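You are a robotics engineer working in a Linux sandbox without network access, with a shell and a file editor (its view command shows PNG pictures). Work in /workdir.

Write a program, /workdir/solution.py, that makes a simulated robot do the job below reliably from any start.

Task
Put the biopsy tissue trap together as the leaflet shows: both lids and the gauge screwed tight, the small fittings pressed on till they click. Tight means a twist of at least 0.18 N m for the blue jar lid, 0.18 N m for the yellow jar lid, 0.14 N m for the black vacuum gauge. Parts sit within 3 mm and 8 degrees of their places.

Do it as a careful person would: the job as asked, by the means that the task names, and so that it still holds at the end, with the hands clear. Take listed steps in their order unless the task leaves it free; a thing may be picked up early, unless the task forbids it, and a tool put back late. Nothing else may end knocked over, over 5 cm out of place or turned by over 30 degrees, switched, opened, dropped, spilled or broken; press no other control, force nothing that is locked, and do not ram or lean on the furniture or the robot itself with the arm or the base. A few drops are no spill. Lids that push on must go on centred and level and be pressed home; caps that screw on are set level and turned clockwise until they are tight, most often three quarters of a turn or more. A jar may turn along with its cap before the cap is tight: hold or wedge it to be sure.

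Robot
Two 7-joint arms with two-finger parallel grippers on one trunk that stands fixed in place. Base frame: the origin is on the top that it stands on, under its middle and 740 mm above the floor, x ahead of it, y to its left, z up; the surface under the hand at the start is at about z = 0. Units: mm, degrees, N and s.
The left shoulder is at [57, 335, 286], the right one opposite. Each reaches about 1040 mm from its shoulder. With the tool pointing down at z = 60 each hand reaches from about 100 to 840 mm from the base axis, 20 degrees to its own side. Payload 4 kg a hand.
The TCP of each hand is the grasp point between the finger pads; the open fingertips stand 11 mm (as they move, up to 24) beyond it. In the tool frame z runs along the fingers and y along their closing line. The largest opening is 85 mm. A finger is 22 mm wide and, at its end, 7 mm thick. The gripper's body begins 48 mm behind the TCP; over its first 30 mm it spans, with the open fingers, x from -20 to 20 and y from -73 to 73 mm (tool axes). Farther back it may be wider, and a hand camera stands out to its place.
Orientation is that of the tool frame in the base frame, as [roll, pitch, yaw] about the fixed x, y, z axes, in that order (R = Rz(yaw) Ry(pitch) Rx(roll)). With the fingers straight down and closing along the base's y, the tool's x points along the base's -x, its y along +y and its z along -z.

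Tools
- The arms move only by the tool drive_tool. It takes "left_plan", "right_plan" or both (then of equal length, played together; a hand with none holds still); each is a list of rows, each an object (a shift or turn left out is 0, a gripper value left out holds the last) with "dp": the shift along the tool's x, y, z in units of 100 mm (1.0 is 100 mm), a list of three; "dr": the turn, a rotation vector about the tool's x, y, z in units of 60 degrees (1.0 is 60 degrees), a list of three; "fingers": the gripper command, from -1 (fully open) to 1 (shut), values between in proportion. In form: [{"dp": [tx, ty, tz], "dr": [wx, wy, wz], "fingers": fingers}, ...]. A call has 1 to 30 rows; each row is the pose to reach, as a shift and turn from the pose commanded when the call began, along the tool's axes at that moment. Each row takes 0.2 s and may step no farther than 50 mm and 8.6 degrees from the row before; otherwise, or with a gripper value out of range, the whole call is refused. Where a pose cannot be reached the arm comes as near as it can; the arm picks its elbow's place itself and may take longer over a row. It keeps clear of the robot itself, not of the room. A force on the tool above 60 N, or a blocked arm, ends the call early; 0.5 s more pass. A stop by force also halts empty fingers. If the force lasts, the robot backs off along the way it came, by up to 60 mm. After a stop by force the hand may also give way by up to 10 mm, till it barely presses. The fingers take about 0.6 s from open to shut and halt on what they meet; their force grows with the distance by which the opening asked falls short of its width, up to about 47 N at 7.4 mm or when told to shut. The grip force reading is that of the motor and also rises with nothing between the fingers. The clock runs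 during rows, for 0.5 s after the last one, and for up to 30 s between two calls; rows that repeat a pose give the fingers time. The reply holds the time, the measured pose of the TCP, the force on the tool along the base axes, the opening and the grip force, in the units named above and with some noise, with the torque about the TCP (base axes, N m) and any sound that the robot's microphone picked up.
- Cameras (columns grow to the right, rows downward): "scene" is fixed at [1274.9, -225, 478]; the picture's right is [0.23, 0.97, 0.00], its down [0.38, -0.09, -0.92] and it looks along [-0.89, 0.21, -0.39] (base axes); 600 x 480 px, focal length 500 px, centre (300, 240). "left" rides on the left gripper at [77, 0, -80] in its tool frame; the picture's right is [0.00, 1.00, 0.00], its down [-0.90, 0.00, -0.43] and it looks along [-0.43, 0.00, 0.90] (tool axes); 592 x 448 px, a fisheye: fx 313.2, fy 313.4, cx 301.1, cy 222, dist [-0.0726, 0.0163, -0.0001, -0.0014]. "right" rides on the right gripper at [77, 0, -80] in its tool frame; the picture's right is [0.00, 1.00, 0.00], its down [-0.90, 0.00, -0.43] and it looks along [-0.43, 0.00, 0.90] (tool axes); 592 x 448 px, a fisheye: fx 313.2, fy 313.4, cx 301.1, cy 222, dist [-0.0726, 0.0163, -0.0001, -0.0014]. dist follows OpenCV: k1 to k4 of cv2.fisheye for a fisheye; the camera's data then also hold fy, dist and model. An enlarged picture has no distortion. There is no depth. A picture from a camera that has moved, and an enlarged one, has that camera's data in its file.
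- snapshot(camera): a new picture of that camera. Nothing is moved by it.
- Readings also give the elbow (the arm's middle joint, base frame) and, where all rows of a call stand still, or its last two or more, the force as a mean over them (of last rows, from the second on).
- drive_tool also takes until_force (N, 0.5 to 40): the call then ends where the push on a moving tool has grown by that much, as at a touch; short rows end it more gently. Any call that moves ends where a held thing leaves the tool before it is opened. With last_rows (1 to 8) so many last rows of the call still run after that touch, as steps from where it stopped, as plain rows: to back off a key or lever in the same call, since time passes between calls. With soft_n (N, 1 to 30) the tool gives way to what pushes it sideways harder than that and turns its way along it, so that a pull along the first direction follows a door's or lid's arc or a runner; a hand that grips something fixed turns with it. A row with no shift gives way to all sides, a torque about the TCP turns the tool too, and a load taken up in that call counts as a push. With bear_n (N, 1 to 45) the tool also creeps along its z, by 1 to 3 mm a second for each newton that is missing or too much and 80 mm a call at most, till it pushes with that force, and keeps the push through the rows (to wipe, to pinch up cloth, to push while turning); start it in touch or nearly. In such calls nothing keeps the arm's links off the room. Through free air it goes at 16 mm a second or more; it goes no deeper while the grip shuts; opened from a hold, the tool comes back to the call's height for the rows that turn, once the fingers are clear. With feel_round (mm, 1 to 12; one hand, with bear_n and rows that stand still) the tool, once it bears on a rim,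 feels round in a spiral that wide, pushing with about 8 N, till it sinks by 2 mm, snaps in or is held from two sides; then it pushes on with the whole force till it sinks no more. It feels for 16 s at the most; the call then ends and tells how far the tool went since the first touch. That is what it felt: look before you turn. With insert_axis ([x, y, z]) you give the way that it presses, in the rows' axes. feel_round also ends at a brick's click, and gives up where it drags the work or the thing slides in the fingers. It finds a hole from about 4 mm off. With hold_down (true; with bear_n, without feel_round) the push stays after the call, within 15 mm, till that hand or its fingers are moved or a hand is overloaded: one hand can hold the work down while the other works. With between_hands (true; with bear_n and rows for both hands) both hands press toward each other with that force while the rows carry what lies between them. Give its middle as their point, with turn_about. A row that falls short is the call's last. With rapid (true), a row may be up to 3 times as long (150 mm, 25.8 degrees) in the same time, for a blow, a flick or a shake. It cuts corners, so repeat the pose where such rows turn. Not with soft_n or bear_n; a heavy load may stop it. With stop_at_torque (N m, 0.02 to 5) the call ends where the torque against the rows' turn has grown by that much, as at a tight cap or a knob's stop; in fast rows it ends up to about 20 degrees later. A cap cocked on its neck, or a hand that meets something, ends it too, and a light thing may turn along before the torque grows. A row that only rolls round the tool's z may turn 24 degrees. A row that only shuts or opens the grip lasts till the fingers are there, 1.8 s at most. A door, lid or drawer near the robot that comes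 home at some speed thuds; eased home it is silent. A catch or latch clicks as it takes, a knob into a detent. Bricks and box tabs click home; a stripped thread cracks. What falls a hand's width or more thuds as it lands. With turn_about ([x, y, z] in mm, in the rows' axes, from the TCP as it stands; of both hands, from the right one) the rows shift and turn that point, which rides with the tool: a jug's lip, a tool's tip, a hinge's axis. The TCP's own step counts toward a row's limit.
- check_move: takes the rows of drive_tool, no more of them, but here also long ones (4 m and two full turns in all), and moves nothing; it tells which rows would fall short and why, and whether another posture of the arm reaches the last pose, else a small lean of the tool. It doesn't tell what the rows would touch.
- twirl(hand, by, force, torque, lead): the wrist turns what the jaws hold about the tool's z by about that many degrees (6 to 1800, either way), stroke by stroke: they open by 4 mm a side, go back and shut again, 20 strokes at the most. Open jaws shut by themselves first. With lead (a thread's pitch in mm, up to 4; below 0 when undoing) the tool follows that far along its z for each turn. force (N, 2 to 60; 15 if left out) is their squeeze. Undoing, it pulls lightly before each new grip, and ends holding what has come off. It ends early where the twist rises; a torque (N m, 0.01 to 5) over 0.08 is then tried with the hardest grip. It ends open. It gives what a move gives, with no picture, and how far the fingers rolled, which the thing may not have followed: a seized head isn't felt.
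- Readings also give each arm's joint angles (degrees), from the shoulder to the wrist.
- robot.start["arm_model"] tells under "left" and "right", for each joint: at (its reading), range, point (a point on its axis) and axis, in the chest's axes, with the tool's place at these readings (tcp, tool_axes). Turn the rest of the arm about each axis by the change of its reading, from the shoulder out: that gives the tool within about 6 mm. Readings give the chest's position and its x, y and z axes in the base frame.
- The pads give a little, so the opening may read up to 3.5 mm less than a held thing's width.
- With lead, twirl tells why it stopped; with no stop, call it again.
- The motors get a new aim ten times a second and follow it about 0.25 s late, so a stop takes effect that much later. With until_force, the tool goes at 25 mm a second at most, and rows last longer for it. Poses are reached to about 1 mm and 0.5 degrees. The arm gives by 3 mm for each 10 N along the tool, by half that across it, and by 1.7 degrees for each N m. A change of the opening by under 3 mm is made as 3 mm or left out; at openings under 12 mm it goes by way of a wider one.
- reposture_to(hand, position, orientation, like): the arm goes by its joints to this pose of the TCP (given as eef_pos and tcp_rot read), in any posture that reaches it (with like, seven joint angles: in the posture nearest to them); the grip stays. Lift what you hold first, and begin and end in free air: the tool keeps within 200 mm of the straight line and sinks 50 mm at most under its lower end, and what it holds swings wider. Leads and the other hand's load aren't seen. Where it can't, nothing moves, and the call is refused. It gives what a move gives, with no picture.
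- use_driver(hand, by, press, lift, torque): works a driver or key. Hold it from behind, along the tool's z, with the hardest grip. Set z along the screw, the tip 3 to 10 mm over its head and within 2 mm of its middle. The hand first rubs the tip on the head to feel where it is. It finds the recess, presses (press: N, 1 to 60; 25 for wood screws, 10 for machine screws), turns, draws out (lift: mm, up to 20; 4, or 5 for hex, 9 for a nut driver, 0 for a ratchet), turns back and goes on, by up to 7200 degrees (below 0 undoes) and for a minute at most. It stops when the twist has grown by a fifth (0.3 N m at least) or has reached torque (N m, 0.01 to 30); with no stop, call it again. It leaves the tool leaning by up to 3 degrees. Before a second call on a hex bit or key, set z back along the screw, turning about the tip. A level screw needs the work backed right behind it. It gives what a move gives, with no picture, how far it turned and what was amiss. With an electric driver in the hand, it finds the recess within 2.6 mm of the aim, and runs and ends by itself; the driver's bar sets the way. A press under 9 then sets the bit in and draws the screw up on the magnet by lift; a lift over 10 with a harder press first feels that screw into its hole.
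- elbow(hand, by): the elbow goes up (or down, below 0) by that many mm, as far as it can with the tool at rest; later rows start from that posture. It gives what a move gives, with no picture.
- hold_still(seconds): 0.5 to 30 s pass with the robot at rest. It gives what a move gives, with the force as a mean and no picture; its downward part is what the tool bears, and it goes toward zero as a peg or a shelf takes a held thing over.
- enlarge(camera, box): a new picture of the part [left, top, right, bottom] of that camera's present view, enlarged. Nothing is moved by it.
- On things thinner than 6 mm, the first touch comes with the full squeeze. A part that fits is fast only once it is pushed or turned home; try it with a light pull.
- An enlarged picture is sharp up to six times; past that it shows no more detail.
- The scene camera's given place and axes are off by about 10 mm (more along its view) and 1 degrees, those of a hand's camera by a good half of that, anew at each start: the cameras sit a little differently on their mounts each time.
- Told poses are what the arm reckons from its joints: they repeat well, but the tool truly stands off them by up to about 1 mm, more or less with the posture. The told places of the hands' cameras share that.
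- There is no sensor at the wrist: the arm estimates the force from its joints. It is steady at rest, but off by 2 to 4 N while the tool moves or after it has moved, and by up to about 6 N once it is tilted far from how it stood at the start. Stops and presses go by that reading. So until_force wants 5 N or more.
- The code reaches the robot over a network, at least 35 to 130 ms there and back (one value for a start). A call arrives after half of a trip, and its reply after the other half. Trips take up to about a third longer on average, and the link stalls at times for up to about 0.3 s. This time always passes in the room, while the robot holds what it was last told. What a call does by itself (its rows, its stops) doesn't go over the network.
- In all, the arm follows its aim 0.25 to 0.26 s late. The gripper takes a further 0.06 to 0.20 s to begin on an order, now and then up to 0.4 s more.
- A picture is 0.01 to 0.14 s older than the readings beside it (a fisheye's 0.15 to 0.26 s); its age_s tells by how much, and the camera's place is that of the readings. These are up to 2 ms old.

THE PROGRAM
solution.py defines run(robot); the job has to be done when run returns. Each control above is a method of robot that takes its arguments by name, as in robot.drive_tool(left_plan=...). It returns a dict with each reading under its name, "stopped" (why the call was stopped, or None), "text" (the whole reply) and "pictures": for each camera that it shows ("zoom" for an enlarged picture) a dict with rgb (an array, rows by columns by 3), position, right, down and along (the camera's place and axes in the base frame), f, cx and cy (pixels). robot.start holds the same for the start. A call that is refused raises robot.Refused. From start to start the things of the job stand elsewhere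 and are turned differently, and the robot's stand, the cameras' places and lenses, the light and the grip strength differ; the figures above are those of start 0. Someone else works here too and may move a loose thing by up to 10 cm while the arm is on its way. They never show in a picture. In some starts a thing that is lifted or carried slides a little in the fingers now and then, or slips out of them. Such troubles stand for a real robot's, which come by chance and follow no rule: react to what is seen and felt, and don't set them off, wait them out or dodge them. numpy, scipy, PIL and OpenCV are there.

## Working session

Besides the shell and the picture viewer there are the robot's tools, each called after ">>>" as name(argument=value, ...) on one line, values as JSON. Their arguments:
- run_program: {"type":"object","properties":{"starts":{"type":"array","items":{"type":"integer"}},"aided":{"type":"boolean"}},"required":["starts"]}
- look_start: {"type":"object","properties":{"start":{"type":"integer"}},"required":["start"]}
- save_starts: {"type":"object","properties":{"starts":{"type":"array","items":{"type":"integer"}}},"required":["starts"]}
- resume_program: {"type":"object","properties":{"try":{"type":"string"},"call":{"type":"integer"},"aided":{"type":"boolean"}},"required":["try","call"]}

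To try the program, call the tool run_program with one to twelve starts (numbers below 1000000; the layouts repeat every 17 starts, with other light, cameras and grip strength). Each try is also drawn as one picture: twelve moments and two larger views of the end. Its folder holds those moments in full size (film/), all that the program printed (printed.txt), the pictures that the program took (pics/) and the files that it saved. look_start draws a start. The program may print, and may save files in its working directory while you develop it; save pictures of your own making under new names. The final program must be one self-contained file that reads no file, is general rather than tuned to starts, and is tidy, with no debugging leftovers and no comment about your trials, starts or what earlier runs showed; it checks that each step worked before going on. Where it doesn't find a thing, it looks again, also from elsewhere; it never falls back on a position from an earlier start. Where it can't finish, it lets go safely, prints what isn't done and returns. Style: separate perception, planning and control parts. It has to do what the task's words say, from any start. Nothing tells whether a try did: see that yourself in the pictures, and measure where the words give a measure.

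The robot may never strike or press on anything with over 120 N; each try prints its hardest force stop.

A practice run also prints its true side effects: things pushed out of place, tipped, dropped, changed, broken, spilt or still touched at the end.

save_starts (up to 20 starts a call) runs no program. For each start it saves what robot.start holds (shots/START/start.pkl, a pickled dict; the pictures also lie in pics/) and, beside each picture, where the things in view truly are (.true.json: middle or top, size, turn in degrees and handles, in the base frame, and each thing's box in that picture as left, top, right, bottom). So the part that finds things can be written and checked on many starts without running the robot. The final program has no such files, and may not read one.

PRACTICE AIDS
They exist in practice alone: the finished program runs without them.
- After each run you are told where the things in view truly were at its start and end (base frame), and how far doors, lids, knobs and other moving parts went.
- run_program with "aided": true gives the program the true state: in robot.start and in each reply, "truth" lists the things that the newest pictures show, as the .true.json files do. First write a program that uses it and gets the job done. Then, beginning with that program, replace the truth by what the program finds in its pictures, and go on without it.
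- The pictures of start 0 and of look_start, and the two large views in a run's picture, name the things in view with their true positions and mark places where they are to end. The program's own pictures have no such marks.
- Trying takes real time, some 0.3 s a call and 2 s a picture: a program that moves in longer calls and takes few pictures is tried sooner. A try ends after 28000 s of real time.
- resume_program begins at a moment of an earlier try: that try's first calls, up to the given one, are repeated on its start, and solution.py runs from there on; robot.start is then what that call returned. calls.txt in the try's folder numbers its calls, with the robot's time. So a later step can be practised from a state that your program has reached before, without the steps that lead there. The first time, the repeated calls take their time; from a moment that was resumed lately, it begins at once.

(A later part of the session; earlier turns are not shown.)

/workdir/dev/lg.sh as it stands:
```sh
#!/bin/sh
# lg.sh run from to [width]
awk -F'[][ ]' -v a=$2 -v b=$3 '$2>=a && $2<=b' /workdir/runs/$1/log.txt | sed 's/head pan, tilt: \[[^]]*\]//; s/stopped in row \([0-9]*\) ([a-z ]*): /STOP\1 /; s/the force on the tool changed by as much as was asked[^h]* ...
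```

>>> run_program(starts=[105,107,112,117,109,110,111,113,114,115], aided=true)

```text
start 105: the program ran to its end; ended at 1568 s after 890 calls; force stops 0; side effects: none; picture: runs/050_start105/film.png
truly, at the start (base frame, mm): trap stand middle [488.0, 53.0, 16.0], turned -131.0 degrees; collecting jar middle [578.0, -256.0, 39.0], turned 135.0 degrees; overflow jar middle [508.0, -185.0, 32.0], turned 135.0 degrees; green tissue basket middle [641.0, -194.0, 42.0], turned 135.0 degrees; white float cage middle [571.0, -95.0, 35.0], turned 9.0 degrees; orange float middle [231.0, 81.0, 18.0], turned 135.0 degrees; grey link pipe middle [338.0, 292.0, 23.0], turned 30.0 degrees; blue jar lid middle [706.0, -129.0, 20.0], turned 135.0 degrees; yellow jar lid middle [629.0, -25.0, 20.0], turned -19.0 degrees; purple check valve middle [315.0, 363.0, 9.0], turned 41.0 degrees; white air filter middle [268.0, 303.0, 22.0], turned -83.0 degrees; silver hose barb middle [318.0, 191.0, 20.0], turned 135.0 degrees; black vacuum gauge middle [269.0, 141.0, 17.0], turned 135.0 degrees; red regulator knob middle [160.0, 73.0, 9.0], turned -20.0 degrees; brass silencer middle [225.0, 187.0, 13.0], turned 57.0 degrees; trap leaflet middle [250.0, -187.0, 133.0], turned 134.0 degrees
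truly, at the end (base frame, mm): trap stand middle [489.0, 53.0, 16.0], turned -131.0 degrees; collecting jar middle [540.0, 66.0, 41.0], turned -162.0 degrees; overflow jar middle [484.0, 2.0, 34.0], turned 163.0 degrees; green tissue basket middle [539.0, 67.0, 48.0], turned -103.0 degrees; white float cage middle [485.0, 3.0, 41.0], turned 11.0 degrees; grey link pipe middle [512.0, 34.0, 133.0], turned 49.0 degrees; blue jar lid middle [540.0, 66.0, 84.0], turned -2.0 degrees; yellow jar lid middle [484.0, 2.0, 70.0], turned 161.0 degrees; purple check valve middle [540.0, 66.0, 107.0], turned 170.0 degrees; white air filter middle [484.0, 2.0, 100.0], turned 150.0 degrees; silver hose barb middle [505.0, 142.0, 38.0], turned -156.0 degrees; black vacuum gauge middle [474.0, 106.0, 35.0], turned -24.0 degrees; red regulator knob middle [434.0, 61.0, 31.0], turned 39.0 degrees; brass silencer middle [404.0, 26.0, 36.0], turned 132.0 degrees; trap leaflet middle [250.0, -187.0, 133.0], turned 134.0 degrees; trap fittings tray middle [255.0, 198.0, 6.0], turned 135.0 degrees
Trouble: the float is not in its place.
   at call 191
[204 368] read_part float [231.1  81.4   4.1] [190.3 130.8   4.1] err [0.3 0.8 0.1] tilt 0.0/0
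[335 596] REL blue lid end rel 160 left 0 jar -162 lid z [68.0, 99.0] tilt 0
[433 790] REL yellow lid end rel -2 left 0 jar 162 lid z [54.0, 85.0] tilt 0
[749 1342] REL vacuum gauge down rel 107 left 2 jar -131 lid z [22.0, 48.0] tilt 0
[890 1568] END undone [] real 3495

start 107: the program ran to its end; ended at 1437 s after 817 calls; force stops 0; side effects: none; picture: runs/050_start107/film.png
truly, at the start (base frame, mm): trap stand middle [490.0, 30.0, 16.0], turned 43.0 degrees; collecting jar middle [578.0, -256.0, 39.0], turned 135.0 degrees; overflow jar middle [508.0, -185.0, 32.0], turned 135.0 degrees; green tissue basket middle [641.0, -194.0, 42.0], turned 135.0 degrees; white float cage middle [570.0, -123.0, 35.0], turned 135.0 degrees; orange float middle [265.0, 95.0, 18.0], turned 133.0 degrees; grey link pipe middle [291.0, 331.0, 23.0], turned -19.0 degrees; blue jar lid middle [706.0, -129.0, 20.0], turned 135.0 degrees; yellow jar lid middle [646.0, -78.0, 20.0], turned -170.0 degrees; purple check valve middle [169.0, 182.0, 13.0], turned -88.0 degrees; white air filter middle [319.0, 245.0, 22.0], turned 146.0 degrees; silver hose barb middle [357.0, 202.0, 20.0], turned 133.0 degrees; black vacuum gauge middle [306.0, 154.0, 17.0], turned 133.0 degrees; red regulator knob middle [119.0, 136.0, 9.0], turned 58.0 degrees; brass silencer middle [212.0, 255.0, 13.0], turned -112.0 degrees; trap leaflet middle [258.0, -203.0, 133.0], turned 129.0 degrees
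truly, at the end (base frame, mm): trap stand middle [491.0, 31.0, 16.0], turned 44.0 degrees; collecting jar middle [439.0, 24.0, 41.0], turned 103.0 degrees; overflow jar middle [500.0, 82.0, 34.0], turned 114.0 degrees; green tissue basket middle [439.0, 24.0, 48.0], turned 53.0 degrees; white float cage middle [501.0, 81.0, 41.0], turned -126.0 degrees; grey link pipe middle [470.0, 52.0, 133.0], turned 43.0 degrees; blue jar lid middle [439.0, 24.0, 84.0], turned -137.0 degrees; yellow jar lid middle [500.0, 82.0, 70.0], turned -25.0 degrees; purple check valve middle [439.0, 24.0, 107.0], turned -66.0 degrees; white air filter middle [500.0, 82.0, 100.0], turned 162.0 degrees; silver hose barb middle [466.0, -56.0, 38.0], turned -163.0 degrees; black vacuum gauge middle [501.0, -23.0, 35.0], turned -33.0 degrees; red regulator knob middle [544.0, 18.0, 31.0], turned 121.0 degrees; brass silencer middle [577.0, 50.0, 36.0], turned -3.0 degrees; trap leaflet middle [258.0, -203.0, 133.0], turned 129.0 degrees; trap fittings tray middle [294.0, 211.0, 6.0], turned 133.0 degrees
[300 552] REL blue lid end rel 120 left 0 jar 102 lid z [68.0, 99.0] tilt 0
[398 746] REL yellow lid end rel -138 left 0 jar 113 lid z [54.0, 85.0] tilt 0
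[670 1195] REL vacuum gauge down rel -77 left 0 jar 44 lid z [22.0, 48.0] tilt 0
[817 1437] END undone [] real 3422

start 112: the program ran to its end; ended at 1541 s after 865 calls; force stops 0; side effects: none; picture: runs/050_start112/film.png
truly, at the start (base frame, mm): trap stand middle [437.0, 33.0, 16.0], turned 70.0 degrees; collecting jar middle [574.0, -256.0, 39.0], turned 134.0 degrees; overflow jar middle [504.0, -184.0, 32.0], turned 134.0 degrees; green tissue basket middle [637.0, -195.0, 42.0], turned 134.0 degrees; white float cage middle [573.0, -102.0, 35.0], turned -41.0 degrees; orange float middle [231.0, 81.0, 18.0], turned 135.0 degrees; grey link pipe middle [305.0, 340.0, 23.0], turned -102.0 degrees; blue jar lid middle [703.0, -131.0, 20.0], turned 134.0 degrees; yellow jar lid middle [634.0, -59.0, 20.0], turned 134.0 degrees; purple check valve middle [181.0, 241.0, 13.0], turned 24.0 degrees; white air filter middle [80.0, 127.0, 18.0], turned 71.0 degrees; silver hose barb middle [318.0, 191.0, 20.0], turned 135.0 degrees; black vacuum gauge middle [269.0, 141.0, 17.0], turned 135.0 degrees; red regulator knob middle [344.0, 284.0, 13.0], turned -165.0 degrees; brass silencer middle [284.0, 204.0, 13.0], turned -85.0 degrees; trap jar tray middle [605.0, -156.0, 6.0], turned 134.0 degrees
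truly, at the end (base frame, mm): trap stand middle [438.0, 32.0, 16.0], turned 70.0 degrees; collecting jar middle [396.0, 2.0, 41.0], turned 171.0 degrees; overflow jar middle [423.0, 81.0, 34.0], turned -139.0 degrees; green tissue basket middle [396.0, 2.0, 48.0], turned 164.0 degrees; white float cage middle [423.0, 81.0, 41.0], turned -139.0 degrees; grey link pipe middle [409.0, 41.0, 133.0], turned 71.0 degrees; blue jar lid middle [396.0, 2.0, 84.0], turned -17.0 degrees; yellow jar lid middle [423.0, 81.0, 70.0], turned 7.0 degrees; purple check valve middle [396.0, 2.0, 107.0], turned 38.0 degrees; white air filter middle [423.0, 81.0, 100.0], turned -36.0 degrees; silver hose barb middle [455.0, -57.0, 38.0], turned -124.0 degrees; black vacuum gauge middle [471.0, -12.0, 35.0], turned 137.0 degrees; red regulator knob middle [491.0, 45.0, 31.0], turned -104.0 degrees; brass silencer middle [507.0, 88.0, 36.0], turned 109.0 degrees; trap leaflet middle [252.0, -182.0, 133.0], turned 137.0 degrees; trap fittings tray middle [255.0, 198.0, 6.0], turned 135.0 degrees
Trouble: the blue lid is not in its place.
   at call 225
[238 413] read_part blue lid [ 702.7 -130.8    4.1] [ 629.1 -137.1    4. ] err [-0.9 -0.1 -0.5] tilt 0.0/0
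[330 586] REL blue lid end rel 171 left -1 jar 171 lid z [68.0, 100.0] tilt 0
[434 804] REL yellow lid end rel 146 left 2 jar -139 lid z [54.0, 85.0] tilt 0
[725 1313] REL vacuum gauge down rel 67 left 1 jar 70 lid z [22.0, 48.0] tilt 0
[865 1541] END undone [] real 3591

start 117: the program ran to its end; ended at 1625 s after 914 calls; force stops 0; side effects: none; picture: runs/050_start117/film.png
truly, at the start (base frame, mm): trap stand middle [454.0, 49.0, 16.0], turned 62.0 degrees; collecting jar middle [564.0, -249.0, 39.0], turned 132.0 degrees; overflow jar middle [497.0, -175.0, 32.0], turned 132.0 degrees; green tissue basket middle [630.0, -191.0, 42.0], turned 132.0 degrees; white float cage middle [538.0, -102.0, 35.0], turned 55.0 degrees; orange float middle [231.0, 81.0, 18.0], turned 135.0 degrees; grey link pipe middle [296.0, 351.0, 25.0], turned 180.0 degrees; blue jar lid middle [698.0, -129.0, 20.0], turned 132.0 degrees; yellow jar lid middle [634.0, -19.0, 20.0], turned 87.0 degrees; purple check valve middle [267.0, 222.0, 13.0], turned -13.0 degrees; white air filter middle [73.0, 132.0, 18.0], turned 138.0 degrees; silver hose barb middle [318.0, 191.0, 20.0], turned 135.0 degrees; black vacuum gauge middle [269.0, 141.0, 17.0], turned 135.0 degrees; red regulator knob middle [202.0, 169.0, 13.0], turned 54.0 degrees; brass silencer middle [366.0, 250.0, 13.0], turned -132.0 degrees; trap leaflet middle [294.0, -213.0, 133.0], turned 135.0 degrees
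truly, at the end (base frame, mm): trap stand middle [454.0, 49.0, 16.0], turned 62.0 degrees; collecting jar middle [407.0, 26.0, 41.0], turned 56.0 degrees; overflow jar middle [448.0, 101.0, 34.0], turned -133.0 degrees; green tissue basket middle [407.0, 26.0, 48.0], turned -111.0 degrees; white float cage middle [448.0, 101.0, 41.0], turned -10.0 degrees; grey link pipe middle [428.0, 63.0, 133.0], turned -119.0 degrees; blue jar lid middle [407.0, 26.0, 84.0], turned -135.0 degrees; yellow jar lid middle [448.0, 101.0, 70.0], turned 42.0 degrees; purple check valve middle [407.0, 26.0, 107.0], turned -162.0 degrees; white air filter middle [448.0, 101.0, 100.0], turned 87.0 degrees; silver hose barb middle [458.0, -41.0, 38.0], turned -133.0 degrees; black vacuum gauge middle [481.0, 1.0, 35.0], turned 149.0 degrees; red regulator knob middle [509.0, 54.0, 31.0], turned 7.0 degrees; brass silencer middle [531.0, 95.0, 36.0], turned 43.0 degrees; trap leaflet middle [294.0, -213.0, 133.0], turned 135.0 degrees; trap fittings tray middle [260.0, 204.0, 6.0], turned 137.0 degrees
[312 566] REL blue lid end rel 170 left 0 jar 55 lid z [68.0, 99.0] tilt 0
[411 774] REL yellow lid end rel 174 left 0 jar -133 lid z [54.0, 85.0] tilt 0
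[757 1392] REL vacuum gauge down rel 87 left 1 jar 62 lid z [22.0, 48.0] tilt 0
[914 1625] END undone [] real 3997

start 109: the program ran to its end; ended at 1561 s after 889 calls; force stops 0; side effects: none; picture: runs/050_start109/film.png
truly, at the start (base frame, mm): trap stand middle [441.0, 40.0, 16.0], turned -33.0 degrees; collecting jar middle [564.0, -248.0, 39.0], turned 130.0 degrees; overflow jar middle [500.0, -172.0, 32.0], turned 130.0 degrees; green tissue basket middle [631.0, -192.0, 42.0], turned 130.0 degrees; white float cage middle [543.0, -100.0, 35.0], turned 21.0 degrees; orange float middle [241.0, 93.0, 18.0], turned 137.0 degrees; grey link pipe middle [287.0, 368.0, 23.0], turned -76.0 degrees; blue jar lid middle [702.0, -133.0, 20.0], turned 130.0 degrees; yellow jar lid middle [638.0, -56.0, 20.0], turned 130.0 degrees; purple check valve middle [140.0, 98.0, 9.0], turned -129.0 degrees; white air filter middle [115.0, 172.0, 22.0], turned -92.0 degrees; silver hose barb middle [325.0, 207.0, 20.0], turned 137.0 degrees; black vacuum gauge middle [277.0, 155.0, 17.0], turned 137.0 degrees; red regulator knob middle [161.0, 222.0, 13.0], turned -56.0 degrees; brass silencer middle [224.0, 208.0, 13.0], turned 15.0 degrees; trap leaflet middle [236.0, -176.0, 133.0], turned 134.0 degrees
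truly, at the end (base frame, mm): trap stand middle [441.0, 40.0, 16.0], turned -34.0 degrees; collecting jar middle [423.0, 89.0, 41.0], turned 75.0 degrees; overflow jar middle [493.0, 43.0, 34.0], turned 85.0 degrees; green tissue basket middle [423.0, 89.0, 48.0], turned 81.0 degrees; white float cage middle [494.0, 43.0, 41.0], turned -35.0 degrees; grey link pipe middle [458.0, 66.0, 133.0], turned 146.0 degrees; blue jar lid middle [423.0, 89.0, 84.0], turned 3.0 degrees; yellow jar lid middle [493.0, 43.0, 70.0], turned -138.0 degrees; purple check valve middle [423.0, 89.0, 107.0], turned 5.0 degrees; white air filter middle [493.0, 43.0, 100.0], turned -90.0 degrees; silver hose barb middle [351.0, 45.0, 38.0], turned 124.0 degrees; black vacuum gauge middle [391.0, 19.0, 35.0], turned -125.0 degrees; red regulator knob middle [441.0, -15.0, 31.0], turned 0.0 degrees; brass silencer middle [479.0, -40.0, 36.0], turned 19.0 degrees; trap leaflet middle [236.0, -176.0, 133.0], turned 134.0 degrees; trap fittings tray middle [261.0, 211.0, 6.0], turned 137.0 degrees
Trouble: the float is not in its place.
   at call 180
[193 343] read_part float [241.1  93.2   4.1] [195.8 149.9   3.9] err [-1.2 -0.1 -0.1] tilt 0.0/0
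[314 548] REL blue lid end rel -72 left 1 jar 71 lid z [68.0, 99.0] tilt 0
[416 759] REL yellow lid end rel 137 left 1 jar 84 lid z [54.0, 85.0] tilt 0
[734 1305] REL vacuum gauge down rel -91 left 1 jar -34 lid z [22.0, 48.0] tilt 0
Trouble: the silencer slipped out of the fingers.
   at call 813
[825 1447] read_part silencer [256.1 166.3  47.2] [233.  176.6  14.1] err [-1.4  0.3 -0.4] tilt 96.1/96
[889 1561] END undone [] real 3485

start 110: the program ran to its end; ended at 1504 s after 884 calls; force stops 0; side effects: none; picture: runs/050_start110/film.png
truly, at the start (base frame, mm): trap stand middle [441.0, 47.0, 16.0], turned -104.0 degrees; collecting jar middle [546.0, -278.0, 39.0], turned 134.0 degrees; overflow jar middle [477.0, -205.0, 32.0], turned 134.0 degrees; green tissue basket middle [610.0, -217.0, 42.0], turned 134.0 degrees; white float cage middle [516.0, -162.0, 35.0], turned 132.0 degrees; orange float middle [195.0, 45.0, 18.0], turned 135.0 degrees; grey link pipe middle [279.0, 299.0, 23.0], turned -29.0 degrees; blue jar lid middle [677.0, -153.0, 20.0], turned 134.0 degrees; yellow jar lid middle [594.0, -50.0, 20.0], turned 170.0 degrees; purple check valve middle [127.0, 42.0, 9.0], turned 129.0 degrees; white air filter middle [102.0, 139.0, 28.0], turned 135.0 degrees; silver hose barb middle [283.0, 156.0, 20.0], turned 135.0 degrees; black vacuum gauge middle [233.0, 106.0, 17.0], turned 135.0 degrees; red regulator knob middle [201.0, 155.0, 13.0], turned -169.0 degrees; brass silencer middle [147.0, 124.0, 13.0], turned 137.0 degrees; trap jar tray middle [578.0, -178.0, 6.0], turned 134.0 degrees
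truly, at the end (base frame, mm): trap stand middle [441.0, 48.0, 16.0], turned -104.0 degrees; collecting jar middle [479.0, 82.0, 41.0], turned -130.0 degrees; overflow jar middle [460.0, 0.0, 34.0], turned 119.0 degrees; green tissue basket middle [479.0, 82.0, 48.0], turned -108.0 degrees; white float cage middle [460.0, 1.0, 41.0], turned -132.0 degrees; orange float middle [459.0, 1.0, 28.0], turned 82.0 degrees; grey link pipe middle [470.0, 41.0, 133.0], turned 77.0 degrees; blue jar lid middle [479.0, 82.0, 84.0], turned -13.0 degrees; yellow jar lid middle [460.0, 0.0, 70.0], turned -3.0 degrees; purple check valve middle [479.0, 82.0, 107.0], turned -9.0 degrees; white air filter middle [460.0, 0.0, 100.0], turned -101.0 degrees; silver hose barb middle [415.0, 135.0, 38.0], turned -149.0 degrees; black vacuum gauge middle [403.0, 89.0, 35.0], turned -3.0 degrees; red regulator knob middle [389.0, 30.0, 31.0], turned -64.0 degrees; brass silencer middle [377.0, -14.0, 36.0], turned -48.0 degrees; trap leaflet middle [212.0, -235.0, 133.0], turned 129.0 degrees
Trouble: the overflow jar is not in its place.
   at call 114
[126 247] read_part overflow jar [ 477.9 -205.5    4. ] [ 529.5 -281.6    4. ] err [0.5 0.4 0. ] tilt 0.0/0
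[317 573] REL blue lid end rel 117 left 0 jar -130 lid z [68.0, 99.0] tilt 0
[418 766] REL yellow lid end rel -122 left 0 jar 119 lid z [54.0, 85.0] tilt 0
[738 1270] REL vacuum gauge down rel 101 left 1 jar -104 lid z [22.0, 48.0] tilt 0
[884 1504] END undone [] real 3355

start 111: the program ran to its end; ended at 1523 s after 870 calls; force stops 0; side effects: none; picture: runs/050_start111/film.png
truly, at the start (base frame, mm): trap stand middle [436.0, 17.0, 16.0], turned 72.0 degrees; collecting jar middle [578.0, -256.0, 39.0], turned 135.0 degrees; overflow jar middle [508.0, -185.0, 32.0], turned 135.0 degrees; green tissue basket middle [641.0, -194.0, 42.0], turned 135.0 degrees; white float cage middle [534.0, -136.0, 35.0], turned -39.0 degrees; orange float middle [231.0, 81.0, 18.0], turned 135.0 degrees; grey link pipe middle [287.0, 259.0, 24.0], turned 85.0 degrees; blue jar lid middle [706.0, -129.0, 20.0], turned 135.0 degrees; yellow jar lid middle [622.0, -37.0, 20.0], turned 169.0 degrees; purple check valve middle [224.0, 211.0, 13.0], turned 4.0 degrees; white air filter middle [61.0, 154.0, 18.0], turned 43.0 degrees; silver hose barb middle [318.0, 191.0, 20.0], turned 135.0 degrees; black vacuum gauge middle [269.0, 141.0, 17.0], turned 135.0 degrees; red regulator knob middle [264.0, 337.0, 13.0], turned -137.0 degrees; brass silencer middle [191.0, 160.0, 13.0], turned -148.0 degrees; trap leaflet middle [270.0, -195.0, 133.0], turned 137.0 degrees
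truly, at the end (base frame, mm): trap stand middle [438.0, 15.0, 16.0], turned 72.0 degrees; collecting jar middle [396.0, -16.0, 41.0], turned 72.0 degrees; overflow jar middle [421.0, 65.0, 34.0], turned 104.0 degrees; green tissue basket middle [396.0, -16.0, 48.0], turned -98.0 degrees; white float cage middle [421.0, 65.0, 41.0], turned 76.0 degrees; grey link pipe middle [408.0, 24.0, 133.0], turned 73.0 degrees; blue jar lid middle [396.0, -16.0, 84.0], turned 171.0 degrees; yellow jar lid middle [421.0, 65.0, 70.0], turned 95.0 degrees; purple check valve middle [396.0, -16.0, 107.0], turned -40.0 degrees; white air filter middle [421.0, 65.0, 100.0], turned 82.0 degrees; silver hose barb middle [458.0, -73.0, 38.0], turned 67.0 degrees; black vacuum gauge middle [472.0, -27.0, 35.0], turned -2.0 degrees; red regulator knob middle [491.0, 30.0, 31.0], turned -164.0 degrees; brass silencer middle [505.0, 73.0, 36.0], turned 113.0 degrees; trap leaflet middle [270.0, -195.0, 133.0], turned 137.0 degrees; trap fittings tray middle [255.0, 198.0, 6.0], turned 135.0 degrees
[312 569] REL blue lid end rel 99 left 0 jar 72 lid z [68.0, 99.0] tilt 0
[412 782] REL yellow lid end rel -10 left 4 jar 104 lid z [54.0, 85.0] tilt 0
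Trouble: the check valve is not in its place.
   at call 424
[436 824] read_part check valve [207.4 211.5  13. ] [207.2 211.4  13. ] err [-0.4 -0.2 -0. ] tilt 90.0/90
[688 1240] REL vacuum gauge down rel -74 left 1 jar 72 lid z [22.0, 48.0] tilt 0
Trouble: the silencer slipped out of the fingers.
   at call 778
[791 1395] read_part silencer [200.1 168.2  39.4] [193.  188.4  14.1] err [ 0.2 -1.5 -0.4] tilt 96.1/96
[870 1523] END undone [] real 3398

start 113: the program ran to its end; ended at 1633 s after 896 calls; force stops 0; side effects: none; picture: runs/050_start113/film.png
truly, at the start (base frame, mm): trap stand middle [355.0, -42.0, 16.0], turned 63.0 degrees; collecting jar middle [543.0, -291.0, 39.0], turned 135.0 degrees; overflow jar middle [472.0, -221.0, 32.0], turned 135.0 degrees; green tissue basket middle [605.0, -229.0, 42.0], turned 135.0 degrees; white float cage middle [573.0, -88.0, 35.0], turned -163.0 degrees; orange float middle [195.0, 45.0, 18.0], turned 135.0 degrees; grey link pipe middle [248.0, 314.0, 23.0], turned 71.0 degrees; blue jar lid middle [670.0, -164.0, 20.0], turned 135.0 degrees; yellow jar lid middle [506.0, 32.0, 16.0], turned 38.0 degrees; purple check valve middle [99.0, 32.0, 9.0], turned -65.0 degrees; white air filter middle [123.0, 115.0, 22.0], turned 55.0 degrees; silver hose barb middle [283.0, 156.0, 20.0], turned 135.0 degrees; black vacuum gauge middle [233.0, 106.0, 17.0], turned 135.0 degrees; red regulator knob middle [203.0, 175.0, 13.0], turned 64.0 degrees; brass silencer middle [62.0, 66.0, 9.0], turned -87.0 degrees; trap leaflet middle [204.0, -218.0, 133.0], turned 134.0 degrees
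truly, at the end (base frame, mm): trap stand middle [356.0, -43.0, 16.0], turned 63.0 degrees; collecting jar middle [310.0, -66.0, 41.0], turned -92.0 degrees; overflow jar middle [349.0, 8.0, 34.0], turned -140.0 degrees; green tissue basket middle [310.0, -66.0, 48.0], turned 76.0 degrees; white float cage middle [349.0, 9.0, 41.0], turned -179.0 degrees; grey link pipe middle [329.0, -29.0, 133.0], turned 63.0 degrees; blue jar lid middle [310.0, -66.0, 84.0], turned 47.0 degrees; yellow jar lid middle [349.0, 8.0, 70.0], turned -127.0 degrees; purple check valve middle [310.0, -66.0, 107.0], turned 6.0 degrees; white air filter middle [349.0, 8.0, 100.0], turned -27.0 degrees; silver hose barb middle [362.0, -133.0, 38.0], turned -142.0 degrees; black vacuum gauge middle [384.0, -90.0, 35.0], turned 145.0 degrees; red regulator knob middle [411.0, -37.0, 31.0], turned 158.0 degrees; brass silencer middle [432.0, 4.0, 36.0], turned -5.0 degrees; trap leaflet middle [204.0, -218.0, 133.0], turned 134.0 degrees
Trouble: the overflow jar is not in its place.
   at call 118
[130 259] read_part overflow jar [ 473.  -219.9    4. ] [ 524.6 -265.9    4. ] err [0.6 0.1 0. ] tilt 0.0/0
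[341 642] REL blue lid end rel 140 left 0 jar -98 lid z [68.0, 99.0] tilt 0
[445 848] REL yellow lid end rel 13 left 0 jar -141 lid z [54.0, 85.0] tilt 0
[745 1377] REL vacuum gauge down rel 82 left 2 jar 63 lid z [22.0, 48.0] tilt 0
[896 1633] END undone [] real 3645

start 114: the program ran to its end; ended at 1523 s after 886 calls; force stops 0; side effects: none; picture: runs/050_start114/film.png
truly, at the start (base frame, mm): trap stand middle [450.0, 49.0, 16.0], turned 84.0 degrees; collecting jar middle [591.0, -234.0, 39.0], turned 134.0 degrees; overflow jar middle [522.0, -162.0, 32.0], turned 134.0 degrees; green tissue basket middle [654.0, -173.0, 42.0], turned 134.0 degrees; white float cage middle [542.0, -100.0, 35.0], turned 92.0 degrees; orange float middle [231.0, 81.0, 18.0], turned 135.0 degrees; grey link pipe middle [226.0, 173.0, 24.0], turned 35.0 degrees; blue jar lid middle [721.0, -109.0, 20.0], turned 134.0 degrees; yellow jar lid middle [651.0, -37.0, 20.0], turned 134.0 degrees; purple check valve middle [294.0, 239.0, 13.0], turned -177.0 degrees; white air filter middle [156.0, 202.0, 22.0], turned -179.0 degrees; silver hose barb middle [318.0, 191.0, 20.0], turned 135.0 degrees; black vacuum gauge middle [269.0, 141.0, 17.0], turned 135.0 degrees; red regulator knob middle [234.0, 305.0, 13.0], turned 155.0 degrees; brass silencer middle [326.0, 352.0, 9.0], turned 80.0 degrees; trap jar tray middle [623.0, -135.0, 6.0], turned 134.0 degrees
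truly, at the end (base frame, mm): trap stand middle [450.0, 50.0, 16.0], turned 84.0 degrees; collecting jar middle [417.0, 11.0, 41.0], turned 155.0 degrees; overflow jar middle [425.0, 95.0, 34.0], turned -20.0 degrees; green tissue basket middle [418.0, 11.0, 48.0], turned -115.0 degrees; white float cage middle [425.0, 94.0, 41.0], turned -178.0 degrees; grey link pipe middle [421.0, 52.0, 133.0], turned 84.0 degrees; blue jar lid middle [417.0, 11.0, 84.0], turned -6.0 degrees; yellow jar lid middle [425.0, 95.0, 70.0], turned 160.0 degrees; purple check valve middle [417.0, 11.0, 107.0], turned -86.0 degrees; white air filter middle [425.0, 95.0, 100.0], turned -94.0 degrees; silver hose barb middle [488.0, -32.0, 38.0], turned 79.0 degrees; black vacuum gauge middle [493.0, 15.0, 35.0], turned 172.0 degrees; red regulator knob middle [499.0, 75.0, 31.0], turned 60.0 degrees; brass silencer middle [503.0, 121.0, 36.0], turned 170.0 degrees; trap leaflet middle [222.0, -170.0, 133.0], turned 137.0 degrees; trap fittings tray middle [255.0, 198.0, 6.0], turned 135.0 degrees
[307 551] REL blue lid end rel -161 left 0 jar 155 lid z [68.0, 99.0] tilt 0
[442 796] REL yellow lid end rel -180 left 0 jar -20 lid z [54.0, 85.0] tilt 0
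[726 1264] REL vacuum gauge down rel 88 left 2 jar 84 lid z [22.0, 48.0] tilt 0
[886 1523] END undone [] real 3570

start 115: the program ran to its end; ended at 1499 s after 849 calls; force stops 0; side effects: none; picture: runs/050_start115/film.png
truly, at the start (base frame, mm): trap stand middle [430.0, 60.0, 16.0], turned 60.0 degrees; collecting jar middle [578.0, -256.0, 39.0], turned 135.0 degrees; overflow jar middle [508.0, -185.0, 32.0], turned 135.0 degrees; green tissue basket middle [641.0, -194.0, 42.0], turned 135.0 degrees; white float cage middle [583.0, -88.0, 35.0], turned -114.0 degrees; orange float middle [244.0, 89.0, 18.0], turned 134.0 degrees; grey link pipe middle [337.0, 243.0, 24.0], turned -48.0 degrees; blue jar lid middle [706.0, -129.0, 20.0], turned 135.0 degrees; yellow jar lid middle [635.0, -58.0, 20.0], turned 135.0 degrees; purple check valve middle [345.0, 307.0, 13.0], turned 110.0 degrees; white air filter middle [152.0, 184.0, 28.0], turned 134.0 degrees; silver hose barb middle [333.0, 198.0, 20.0], turned 134.0 degrees; black vacuum gauge middle [283.0, 149.0, 17.0], turned 134.0 degrees; red regulator knob middle [90.0, 144.0, 9.0], turned 118.0 degrees; brass silencer middle [275.0, 291.0, 13.0], turned 52.0 degrees; trap leaflet middle [246.0, -199.0, 133.0], turned 126.0 degrees
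truly, at the end (base frame, mm): trap stand middle [430.0, 61.0, 16.0], turned 60.0 degrees; collecting jar middle [383.0, 40.0, 41.0], turned 71.0 degrees; overflow jar middle [425.0, 111.0, 34.0], turned -154.0 degrees; green tissue basket middle [383.0, 40.0, 48.0], turned -151.0 degrees; white float cage middle [426.0, 112.0, 41.0], turned 8.0 degrees; grey link pipe middle [405.0, 75.0, 133.0], turned -121.0 degrees; blue jar lid middle [383.0, 40.0, 84.0], turned 71.0 degrees; yellow jar lid middle [425.0, 111.0, 70.0], turned -145.0 degrees; purple check valve middle [383.0, 40.0, 107.0], turned -16.0 degrees; white air filter middle [425.0, 111.0, 100.0], turned -155.0 degrees; silver hose barb middle [431.0, -30.0, 38.0], turned -146.0 degrees; black vacuum gauge middle [455.0, 12.0, 35.0], turned 125.0 degrees; red regulator knob middle [485.0, 64.0, 31.0], turned -161.0 degrees; brass silencer middle [508.0, 104.0, 36.0], turned 24.0 degrees; trap leaflet middle [246.0, -199.0, 133.0], turned 126.0 degrees; trap fittings tray middle [270.0, 206.0, 6.0], turned 134.0 degrees
Trouble: the float is not in its place.
   at call 196
[210 384] read_part float [244.   89.6   4.1] [198.6 143.6   4. ] err [ 0.6 -0.4 -0. ] tilt 0.0/0
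[328 600] REL blue lid end rel 0 left 0 jar 71 lid z [68.0, 99.0] tilt 0
[434 808] REL yellow lid end rel 8 left 0 jar -154 lid z [54.0, 85.0] tilt 0
[689 1241] REL vacuum gauge down rel 65 left 1 jar 60 lid z [22.0, 48.0] tilt 0
Trouble: the silencer slipped out of the fingers.
   at call 777
[790 1396] read_part silencer [343.5 239.3  38.6] [332.5 227.3  14.1] err [ 0.4 -0.5 -0.4] tilt 96.1/96
[849 1499] END undone [] real 3314
```

```bash
cd /workdir; dev/lg.sh 050_start109 800 814 220; echo; dev/lg.sh 050_start111 765 779 220; echo; dev/lg.sh 050_start115 764 778 220; echo; grep -h "TROUBLE" runs/0[345]*/log.txt | sed 's/^\[[0-9 ]*\] //' | sort | uniq -c | sort -rn | head -30
```

```text
[800 1413]     r 18  [ 428.5 -296.6  291.9] F [-2.6 -0.3  0.2] Mz 0.01 op 0.0 J [  1 104   0  64   1] E 705 
[801 1416]     r 10  [ 357.8 -400.   377.8] F [-1.8 -0.8  1.7] Mz 0.19 op 0.0 J [ 11 102  -1  77  14] E 702 
[802 1420]     l 14  [244.2 219.9 225. ] F [ 0.  -0.5  0.8] Mz 0.48 op 37.9 J [ 11 125  -7  64 -30] E 707 
[803 1422]     l 5  [214.6 206.1 179. ] F [ 1.2 -1.1  2. ] Mz 0.47 op 37.9 J [ 10 131 -12  56 -31] E 705 
[804 1422] check_part silencer True 0.57 moved [ 0.9 -2.2  0. ] err [-0.9  0.6 -0.4] tilt 96.1/96
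[805 1422] take silencer left yaw 17 lean 41 op 38 then 0
[806 1426]     l 13  [247.2 213.9  62.1] F [1.7 0.  0.3] Mz 0.21 op 37.9 J [ 12 119 -26  61  -1] E 591 
[807 1426] check_part silencer True 0.71 moved [-2.  -1.4  0.2] err [-2.9 -0.8 -0.3] tilt 96.2/96
[808 1428]     l 2  [245.8 212.7  63. ] F [1.4 0.  1. ] Mz 0.17 op 37.9 J [ 12 119 -26  61  -1] E 591 
[809 1430]     l 7 {'until_force': 10} [233.7 209.5  30.6] F [0.5 0.3 1.9] Mz 0.17 op 37.9 J [ 10 121 -29  55   2] E 569 
[810 1431]     l 2  [233.7 208.5  30.7] F [1.1 0.4 1.2] Mz 0.14 op 37.9 J [ 10 121 -29  55   2] E 568 
[810 1431] centre 1 [-0.26, -0.38, -0.02] rot [ 0.1  0.1 -0.3]
[811 1432]     l 2  [233.6 208.5  30.6] F [1.2 0.3 1.3] Mz 0.14 op 17.5 J [ 10 121 -29  55   2] E 568 
[812 1433]     l 4  [234.2 208.7  55.8] F [ 0.4  0.1 -0.1] Mz -0.09 op 17.5 J [ 11 121 -27  59   0] E 589 
[813 1436]     l 11  [280.7 173.2  64.1] F [-0.2  0.  -0.3] Mz 0.11 op 0.0 J [  4 113 -27  62  13] E 587  STOP7 the held thing left the tool; the commanded pose is now the measured one
[813 1436] TROUBLE the silencer slipped out of the fingers
[814 1438]     l 7  [293.4 179.4 196.9] F [0.9 1.2 1.7] Mz 0.12 op 0.0 J [  5 106 -22  82   4] E 654 

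[765 1361]     r 4 {'bear_n': 45} [489.9  28.3  63.6] F [-6.9 -6.8 45. ] Mz 0.14 op 0.0 J [ 0 82  0 50 82] E 570 heard: snap
[766 1362]     r 3  [485.3  25.4  79.6] F [ 0.2 -0.2 -1.7] Mz -0.13 op 0.0 J [ 0 81  0 53 82] E 578
[766 1362] ===== silencer real 3105
[767 1366]     r 11  [350.9  98.8 157.7] F [-0.5 -1.5 -0.8] Mz 0.05 op 38.1 J [ 8 85 -5 59 35] E 626
[768 1368]     r 7  [210.1 128.9 116.1] F [-0.1  0.5 -1. ] Mz -0.05 op 38.1 J [ 17  96 -13  51 -10] E 626
[769 1370]     r 6  [141.5 128.3 121.3] F [ 0.9  0.3 -2.7] Mz 0.08 op 38.1 J [ 22  99 -16  50 -33] E 634
[770 1370] check_part silencer True 0.68 moved [-0.3  1.7  0. ] err [ 0.8 -0.1 -0.4] tilt 96.1/96
[771 1370] take silencer right yaw 33 lean 0 op 38 then 96
[772 1374]     r 9  [192.4 162.   61.3] F [-1.2 -0.7  0.2] Mz -0.12 op 38.1 J [ 19  92 -18  47 -26] E 587
[773 1374] check_part silencer True 0.54 moved [-0.9 -0.2  0.1] err [-0.1 -0.4 -0.3] tilt 96.1/96
[774 1375]     r 2  [191.3 162.3  61.5] F [-0.3 -0.7 -0.2] Mz -0.13 op 38.1 J [ 19  92 -18  47 -27] E 588
[775 1377]     r 7 {'until_force': 10} [192.  162.1  30.2] F [-0.4  0.6  0.3] Mz 0.02 op 38.1 J [ 19  94 -21  43 -24] E 570
[776 1378]     r 2  [191.7 161.9  30.1] F [-0.3  0.7  0.4] Mz 0.01 op 38.1 J [ 19  94 -21  43 -24] E 571
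[776 1378] centre 1 [0.35, -0.39, -0.04] rot [ 0.   0.1 -0. ]
[777 1379]     r 2  [191.5 162.1  30.3] F [ 0.   0.1 -0.1] Mz 0.01 op 17.7 J [ 19  94 -21  43 -25] E 571
[778 1381]     r 4  [191.  162.2  55.5] F [ 0.3 -1.2 -2.3] Mz -0.13 op 0.0 J [ 20  93 -19  46 -26] E 584 STOP4 the held thing left the tool; the commanded pose is now the measured one
[778 1381] TROUBLE the silencer slipped out of the fingers
[779 1383]     r 8  [191.6 162.4 200.3] F [-0.3 -1.7 -3.3] Mz -0.28 op 0.0 J [ 23  83 -13  66 -31] E 637

[764 1360]     r 5  [ 358.2 -400.1  377.3] F [ 0.6  0.9 -0.5] Mz 0.07 op 0.0 J [  2 102  -2  77  16] E 703 
[765 1362]     l 10  [288.9 284.4 295.5] F [-1.2 -0.4  0.2] Mz -0.09 op 37.6 J [-20 118  -4  70 -41] E 697 
[766 1364]     l 6  [247.3 255.6 240.9] F [-1.6 -0.4  2.2] Mz 0.08 op 37.6 J [-28 128  -6  62 -63] E 698 
[767 1364] check_part silencer True 0.50 moved [-1.8  1.6  0. ] err [-0.2 -0.7 -0.4] tilt 96.1/96
[768 1364] take silencer left yaw 51 lean 44 op 38 then 0
[769 1369]     l 10  [286.2 304.6 227.8] F [-0.5 -0.5  1.2] Mz -0.07 op 37.6 J [-12 113 -17  81 -26] E 681 
[770 1371]     l 8  [290.  311.8  61.4] F [-0.7 -0.4  3.6] Mz -0.16 op 37.6 J [-10 116 -16  58 -17] E 579 
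[771 1371] check_part silencer True 0.76 moved [-0.2 -0.4  0.2] err [-0.4 -1.2 -0.3] tilt 96.1/96
[772 1373]     l 2  [290.2 311.9  61.7] F [-0.6 -0.4  3.8] Mz -0.17 op 37.6 J [-10 116 -16  58 -18] E 579 
[773 1375]     l 7 {'until_force': 10} [282.  302.   30.6] F [-1.8 -0.1  1.8] Mz 0.04 op 37.6 J [-10 118 -17  52 -16] E 555 
[774 1376]     l 2  [281.9 302.   30.4] F [-2.3 -0.8  2.1] Mz 0.04 op 37.6 J [-10 118 -17  52 -16] E 555 
[774 1376] centre 1 [-0.0, 0.03, 0.11] rot [-0.1  0.1  0.2]
[775 1377]     l 2  [281.9 301.9  30.5] F [-1.9 -0.7  2.4] Mz 0.05 op 17.6 J [-10 118 -17  52 -16] E 555 
[776 1379]     l 4  [281.9 302.3  55.5] F [-0.4 -2.   1.9] Mz -0.36 op 17.6 J [-11 119 -17  56 -17] E 577 
[777 1382]     l 11  [364.3 255.5  55.7] F [-2.3  1.   2.4] Mz -0.04 op 0.0 J [-27 104 -10  61   8] E 533  STOP11 the held thing left the tool; the commanded pose is now the measured one
[777 1382] TROUBLE the silencer slipped out of the fingers
[778 1384]     l 8  [374.5 267.6 197.4] F [-0.5  0.   2.2] Mz -0.23 op 0.0 J [-29  98 -14  81   4] E 615 

     29 TROUBLE the right hand fell short of its goal
      6 TROUBLE the overflow jar is not in its place
      6 TROUBLE the link pipe was not found
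      6 TROUBLE the left hand was stopped on its way: stopped in row 4 (left hand): the arm was blocked (hand on something outside); the commanded pose is now the measured one
      6 TROUBLE the air filter is not in its place
      5 TROUBLE the silencer slipped out of the fingers
      5 TROUBLE the silencer is not in its place
      5 TROUBLE the float is not in its place
      5 TROUBLE the float cage was not found
      3 TROUBLE the left hand fell short of its goal
      3 TROUBLE the air filter was not found
      2 TROUBLE the tissue basket is not in its place
      2 TROUBLE the hose barb has not clicked
      2 TROUBLE the fingers met something on their way to the regulator knob
      2 TROUBLE the fingers met something on their way to the check valve
      2 TROUBLE the collecting jar is not in its place
      1 TROUBLE the yellow lid sits askew
      1 TROUBLE the yellow lid did not go onto its place
      1 TROUBLE the stand is not in its place
      1 TROUBLE the link pipe sits askew
      1 TROUBLE the link pipe is not in its place
      1 TROUBLE the left hand was stopped on its way: stopped in row 6 (left hand): the force on the tool passed its limit at 77 N (the readings are from after the stop); the commanded pose is now the measured one
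      1 TROUBLE the left hand was stopped on its way: stopped in row 6 (left hand): the force on the tool passed its limit at 66 N (the readings are from after the stop); the commanded pose is now the measured one
      1 TROUBLE the left hand was stopped on its way: stopped in row 6 (left hand): the force on the tool passed its limit at 63 N (the readings are from after the stop); the commanded pose is now the measured one
      1 TROUBLE the left hand was stopped on its way: stopped in row 4 (left hand): the force on the tool passed its limit at 60 N (the readings are from after the stop); the commanded pose is now the measured one
      1 TROUBLE the left hand was stopped on its way: stopped in row 17 (left hand): the force on the tool passed its limit at 69 N (the readings are from after the stop); the commanded pose is now the measured one
      1 TROUBLE the left hand was stopped on its way: stopped in row 17 (left hand): the force on the tool passed its limit at 68 N (the readings are from after the stop); the commanded pose is now the measured one
      1 TROUBLE the left hand was stopped on its way: stopped in row 10 (left hand): the force on the tool passed its limit at 69 N (the readings are from after the stop); the commanded pose is now the measured one
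      1 TROUBLE the float cage sits askew
      1 TROUBLE the float cage is not in its place
```

```bash
cd /workdir; for r in runs/050_*; do echo $r; grep -E "MOVED|insert .* lid|take silencer|held silencer" $r/log.txt | cut -c1-170; done
```

```text
runs/050_start105
[265 460] insert blue lid True foot-seat [0.5 0.7 7.9] F [-1.6  1.1  7.7]
[363 656] insert yellow lid True foot-seat [-0.  -0.3  7.9] F [-1.8 -0.4  6.7]
[384 702] MOVED trap stand [1. 0. 0.]
[829 1469] take silencer left yaw 58 lean 44 op 38 then 0
[844 1498] held silencer 0.85 foot [-5.   1.1 26.8] moved [ 3.   1.1 -3.9] rot [-0.3  0.1 -0. ] err [-1.4  1.2  0. ] tilt 0.1/1
[853 1514] take silencer left yaw 0 lean 0 op 38 None
[865 1531] held silencer 0.72 foot [-0.2  0.1 27. ] moved [-0.3  0.1 -0.3] rot [ 0. -0. -0.] err [-0.3  0.9  0.6] tilt 0.1/0
runs/050_start107
[226 406] insert blue lid True foot-seat [0.1 0.5 7.4] F [-2.1  0.7  7.6]
[324 603] insert yellow lid True foot-seat [0.4 1.4 7.1] F [-2.5  0.   6.6]
[348 656] MOVED trap stand [1. 0. 0.]
[381 722] MOVED trap stand [-1.  0.  0.]
[569 1029] MOVED trap stand [0. 1. 0.]
[607 1092] MOVED trap stand [1. 0. 0.]
[747 1315] take silencer right yaw 70 lean 14 op 38 then 96
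[756 1329] held silencer 0.37 foot [11.3 -0.5 20.2] moved [ 0.  -0.2  0. ] rot [-0.1 -0.4 -0. ] err [-0.3  0.5  0.4] tilt 95.7/96
[765 1345] take silencer right yaw -71 lean 41 op 38 then 0
[778 1373] held silencer 0.81 foot [-8.1  0.1 29.2] moved [ 0.5  0.1 -0.6] rot [-0.1 -0.  -0. ] err [-0.6  0.8 -0.2] tilt 0.2/0
[787 1390] take silencer right yaw 0 lean 0 op 38 None
[798 1406] held silencer 0.62 foot [ 0.4  0.2 27.3] moved [ 0.2  0.3 -0.1] rot [-0.  0. -0.] err [-0.5 -0.2  0.7] tilt 0.2/0
runs/050_start109
[245 417] insert blue lid True foot-seat [0.1 0.7 7.9] F [ 1.  -0.2  6.1]
[343 623] insert yellow lid True foot-seat [-0.8 -1.9  7.7] F [-0.2  2.9  1.2]
[805 1422] take silencer left yaw 17 lean 41 op 38 then 0
[832 1466] take silencer right yaw 11 lean 38 op 38 then 0
[848 1493] held silencer 0.85 foot [-8.4 -0.1 29.4] moved [ 1.1 -0.2 -0.2] rot [-0.2  0.2 -0. ] err [-0.5 -0.5  0.1] tilt 0.3/1
[858 1512] take silencer right yaw -50 lean 10 op 38 None
[869 1529] held silencer 0.59 foot [ 1.   0.6 28. ] moved [-0.3  0.6 -0.3] rot [ 0.   0.2 -0. ] err [-0.9  0.   0.4] tilt 0.2/0
runs/050_start110
[250 444] insert blue lid True foot-seat [-0.2  0.   5.5] F [ 1.2 -1.5  7.2]
[269 486] MOVED trap stand [0. 1. 0.]
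[306 556] MOVED trap stand [-1.  0.  0.]
[350 638] insert yellow lid True foot-seat [-0.3 -0.   7.6] F [ 0.2 -2.   6.6]
[586 1043] MOVED trap stand [1. 0. 0.]
[815 1388] take silencer right yaw 136 lean 0 op 38 then 96
[825 1406] held silencer 0.48 foot [-10.6  -0.5  15.4] moved [ 0.4 -0.4 -0.6] rot [-0.  -0.2  0. ] err [-0.1  0.   0.2] tilt 96.4/96
[832 1416] take silencer right yaw 117 lean 38 op 38 then 0
[846 1442] held silencer 0.82 foot [-9.6  0.2 28.5] moved [ 0.1  0.2 -0.9] rot [ 0.2 -0.2  0. ] err [ 0.7 -0.9  0.5] tilt 0.2/1
[854 1456] take silencer right yaw 0 lean 0 op 38 None
[865 1472] held silencer 0.67 foot [ 0.8 -0.1 26.9] moved [ 0.1 -0.1 -0.3] rot [ 0.   0.2 -0. ] err [ 0.6 -0.5 -0.2] tilt 0.1/0
runs/050_start111
[243 427] insert blue lid True foot-seat [-0.1  0.1  7.3] F [-1.5  2.6  6.9]
[341 646] insert yellow lid True foot-seat [-0.6 -0.5  7.7] F [0.  3.3 1.3]
[618 1125] MOVED trap stand [1. 0. 0.]
[639 1163] MOVED trap stand [ 0. -1.  0.]
[660 1199] MOVED trap stand [1. 0. 0.]
[722 1297] MOVED trap stand [ 0. -1.  0.]
[771 1370] take silencer right yaw 33 lean 0 op 38 then 96
[794 1401] take silencer right yaw 45 lean 0 op 38 then 96
[806 1421] held silencer 0.61 foot [11.4  0.4 16.1] moved [ 0.5  0.4 -0.5] rot [-0.  -0.7 -0. ] err [-0.4 -0.1  0.4] tilt 95.3/96
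[816 1438] take silencer right yaw 109 lean 41 op 38 then 0
[829 1462] held silencer 0.87 foot [-8.5 -0.5 28.9] moved [ 0.8 -0.5 -1. ] rot [0.2 0.1 0. ] err [-0.7 -1.1 -0.5] tilt 0.1/1
[837 1475] take silencer right yaw 20 lean 0 op 38 None
[848 1489] held silencer 0.64 foot [ 0.4 -0.2 26.4] moved [ 0.3 -0.2 -0.5] rot [-0.   0.2 -0. ] err [-0.6 -1.4  0.5] tilt 0.1/0
runs/050_start112
[259 447] insert blue lid True foot-seat [ 0.3 -0.4  6.7] F [-0.2 -1.   6.6]
[360 662] insert yellow lid True foot-seat [0.5 2.8 7.5] F [0.  1.5 1. ]
[669 1221] MOVED trap stand [ 0. -1.  0.]
[683 1245] MOVED trap stand [1. 0. 0.]
[812 1448] take silencer left yaw -87 lean 38 op 38 then 0
[824 1469] held silencer 0.85 foot [-8.3  0.4 29.7] moved [ 1.3  0.5 -0.2] rot [-0.1  0.2 -0. ] err [-0.8 -0.5  0.6] tilt 0.2/0
[827 1474] MOVED trap jar tray [1. 0. 0.]
[835 1492] take silencer right yaw 10 lean 0 op 38 None
[847 1511] held silencer 0.69 foot [ 0.1 -0.2 26.4] moved [ 0.1 -0.1 -0.6] rot [0.  0.3 0. ] err [-0.9 -1.  -0. ] tilt 0.4/0
runs/050_start113
[268 486] insert blue lid True foot-seat [-0.4  0.5  7.3] F [ 0.  -1.1  6.1]
[370 700] insert yellow lid True foot-seat [-0.2  0.2  6.8] F [-0.4 -1.8  6.9]
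[637 1197] MOVED trap stand [1. 0. 0.]
[717 1336] MOVED trap stand [ 0. -1.  0.]
[814 1485] take silencer right yaw 92 lean 14 op 38 then 96
[826 1510] held silencer 0.58 foot [ 9.9 -1.4 16.9] moved [-0.9 -0.9 -0.1] rot [ 0.1 -0.8  0. ] err [ 0.7 -0.4  0.7] tilt 95.2/96
[836 1529] take silencer right yaw 13 lean 41 op 38 then 0
[850 1556] held silencer 0.80 foot [-9.6  0.2 29.4] moved [-0.1  0.1 -0.9] rot [0. 0. 0.] err [0.1 0.3 0.9] tilt 0.2/0
[860 1576] take silencer right yaw 30 lean 10 op 38 None
[871 1594] held silencer 0.63 foot [ 1.5  0.  27.5] moved [-0.2  0.  -0.3] rot [-0.1  0.1  0. ] err [0.7 0.3 0.7] tilt 0.3/0
runs/050_start114
[240 419] insert blue lid True foot-seat [ 0.1 -0.   6.7] F [-0.9  0.1  7.4]
[288 524] MOVED trap stand [1. 0. 0.]
[340 613] insert yellow lid True foot-seat [-0.   0.5  8.3] F [-0.8 -0.3  7.3]
[677 1192] MOVED trap stand [-1.  0.  0.]
[678 1193] MOVED trap stand [1. 0. 0.]
[684 1203] MOVED trap stand [-1.  0.  0.]
[705 1236] MOVED trap stand [0. 1. 0.]
[808 1384] take silencer left yaw 52 lean 24 op 48.0 then 96
[819 1405] held silencer 0.43 foot [-3.6 13.8 21. ] moved [-0.1 -0.1  0. ] rot [ 0.3 -0.3 -0. ] err [0.  0.1 0.6] tilt 95.7/95
[828 1421] take silencer left yaw 44 lean 41 op 38 then 0
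[842 1447] held silencer 0.79 foot [-8.3  0.4 31. ] moved [ 0.6  0.4 -0.4] rot [0.1 0.6 0. ] err [-0.8 -0.7  1. ] tilt 0.7/3
[853 1470] take silencer right yaw 0 lean 0 op 38 None
[865 1490] held silencer 0.71 foot [ 0.  -0.2 27.1] moved [ 0.3 -0.2 -0.4] rot [-0.   0.2 -0. ] err [ 0.8  0.6 -0.1] tilt 0.2/0
runs/050_start115
[260 464] insert blue lid True foot-seat [0.3 0.5 6.9] F [0.5 0.3 5.5]
[360 662] insert yellow lid True foot-seat [0.1 0.3 7.5] F [0.  0.1 6.9]
[661 1198] MOVED trap stand [0. 1. 0.]
[768 1364] take silencer left yaw 51 lean 44 op 38 then 0
[795 1408] take silencer left yaw 22 lean 41 op 38 then 0
[807 1429] held silencer 0.80 foot [-8.4  1.  31. ] moved [ 0.6  0.9 -0.5] rot [ 0.2 -0.3  0. ] err [ 0.7 -0.5 -0.1] tilt 0.6/3
[818 1451] take silencer right yaw 10 lean 0 op 38 None
[828 1465] held silencer 0.70 foot [ 0.2 -0.3 27. ] moved [-0.3 -0.2 -0.1] rot [-0.1 -0.1 -0. ] err [ 0.1  0.5 -0.1] tilt 0.1/0
runs/050_start117
[243 424] insert blue lid True foot-seat [0.1 0.5 7.4] F [-1.5 -1.4  7.1]
[329 602] MOVED trap jar tray [0. 1. 0.]
[342 641] insert yellow lid True foot-seat [-2.1  1.9  7. ] F [ 2.4 -0.2  1.7]
[438 829] MOVED trap jar tray [ 1. -1.  0.]
[589 1093] MOVED trap fittings tray [0. 2. 0.]
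[590 1098] MOVED trap fittings tray [0. 1. 0.]
[592 1107] MOVED trap fittings tray [0. 0. 1.]
[593 1111] MOVED trap fittings tray [ 0.  0. -1.]
[594 1116] MOVED trap fittings tray [0. 0. 1.]
[595 1120] MOVED trap fittings tray [ 0.  0. -1.]
[596 1125] MOVED trap fittings tray [0. 0. 1.]
[597 1129] MOVED trap fittings tray [0. 1. 0.]
[598 1134] MOVED trap fittings tray [ 5.  2. -1.]
[837 1505] take silencer right yaw 52 lean 0 op 48.0 then 96
[849 1523] held silencer 0.57 foot [  5.8 -13.6  15.2] moved [ 1.3  0.3 -0.5] rot [-0.4 -0.5  0. ] err [-0.4  0.3  0.6] tilt 95.7/95
[858 1538] take silencer right yaw 22 lean 38 op 38 then 0
[871 1561] held silencer 0.81 foot [-9.4  0.3 28.9] moved [ 0.2  0.3 -0.4] rot [0.  0.1 0. ] err [ 0.6  0.1 -0. ] tilt 0.1/0
[880 1576] take silencer right yaw 20 lean 0 op 38 None
[890 1589] held silencer 0.69 foot [ 0.4 -0.1 27.3] moved [ 0.1 -0.1 -0.3] rot [ 0.  0. -0.] err [0.1 0.5 0.2] tilt 0.2/0
```

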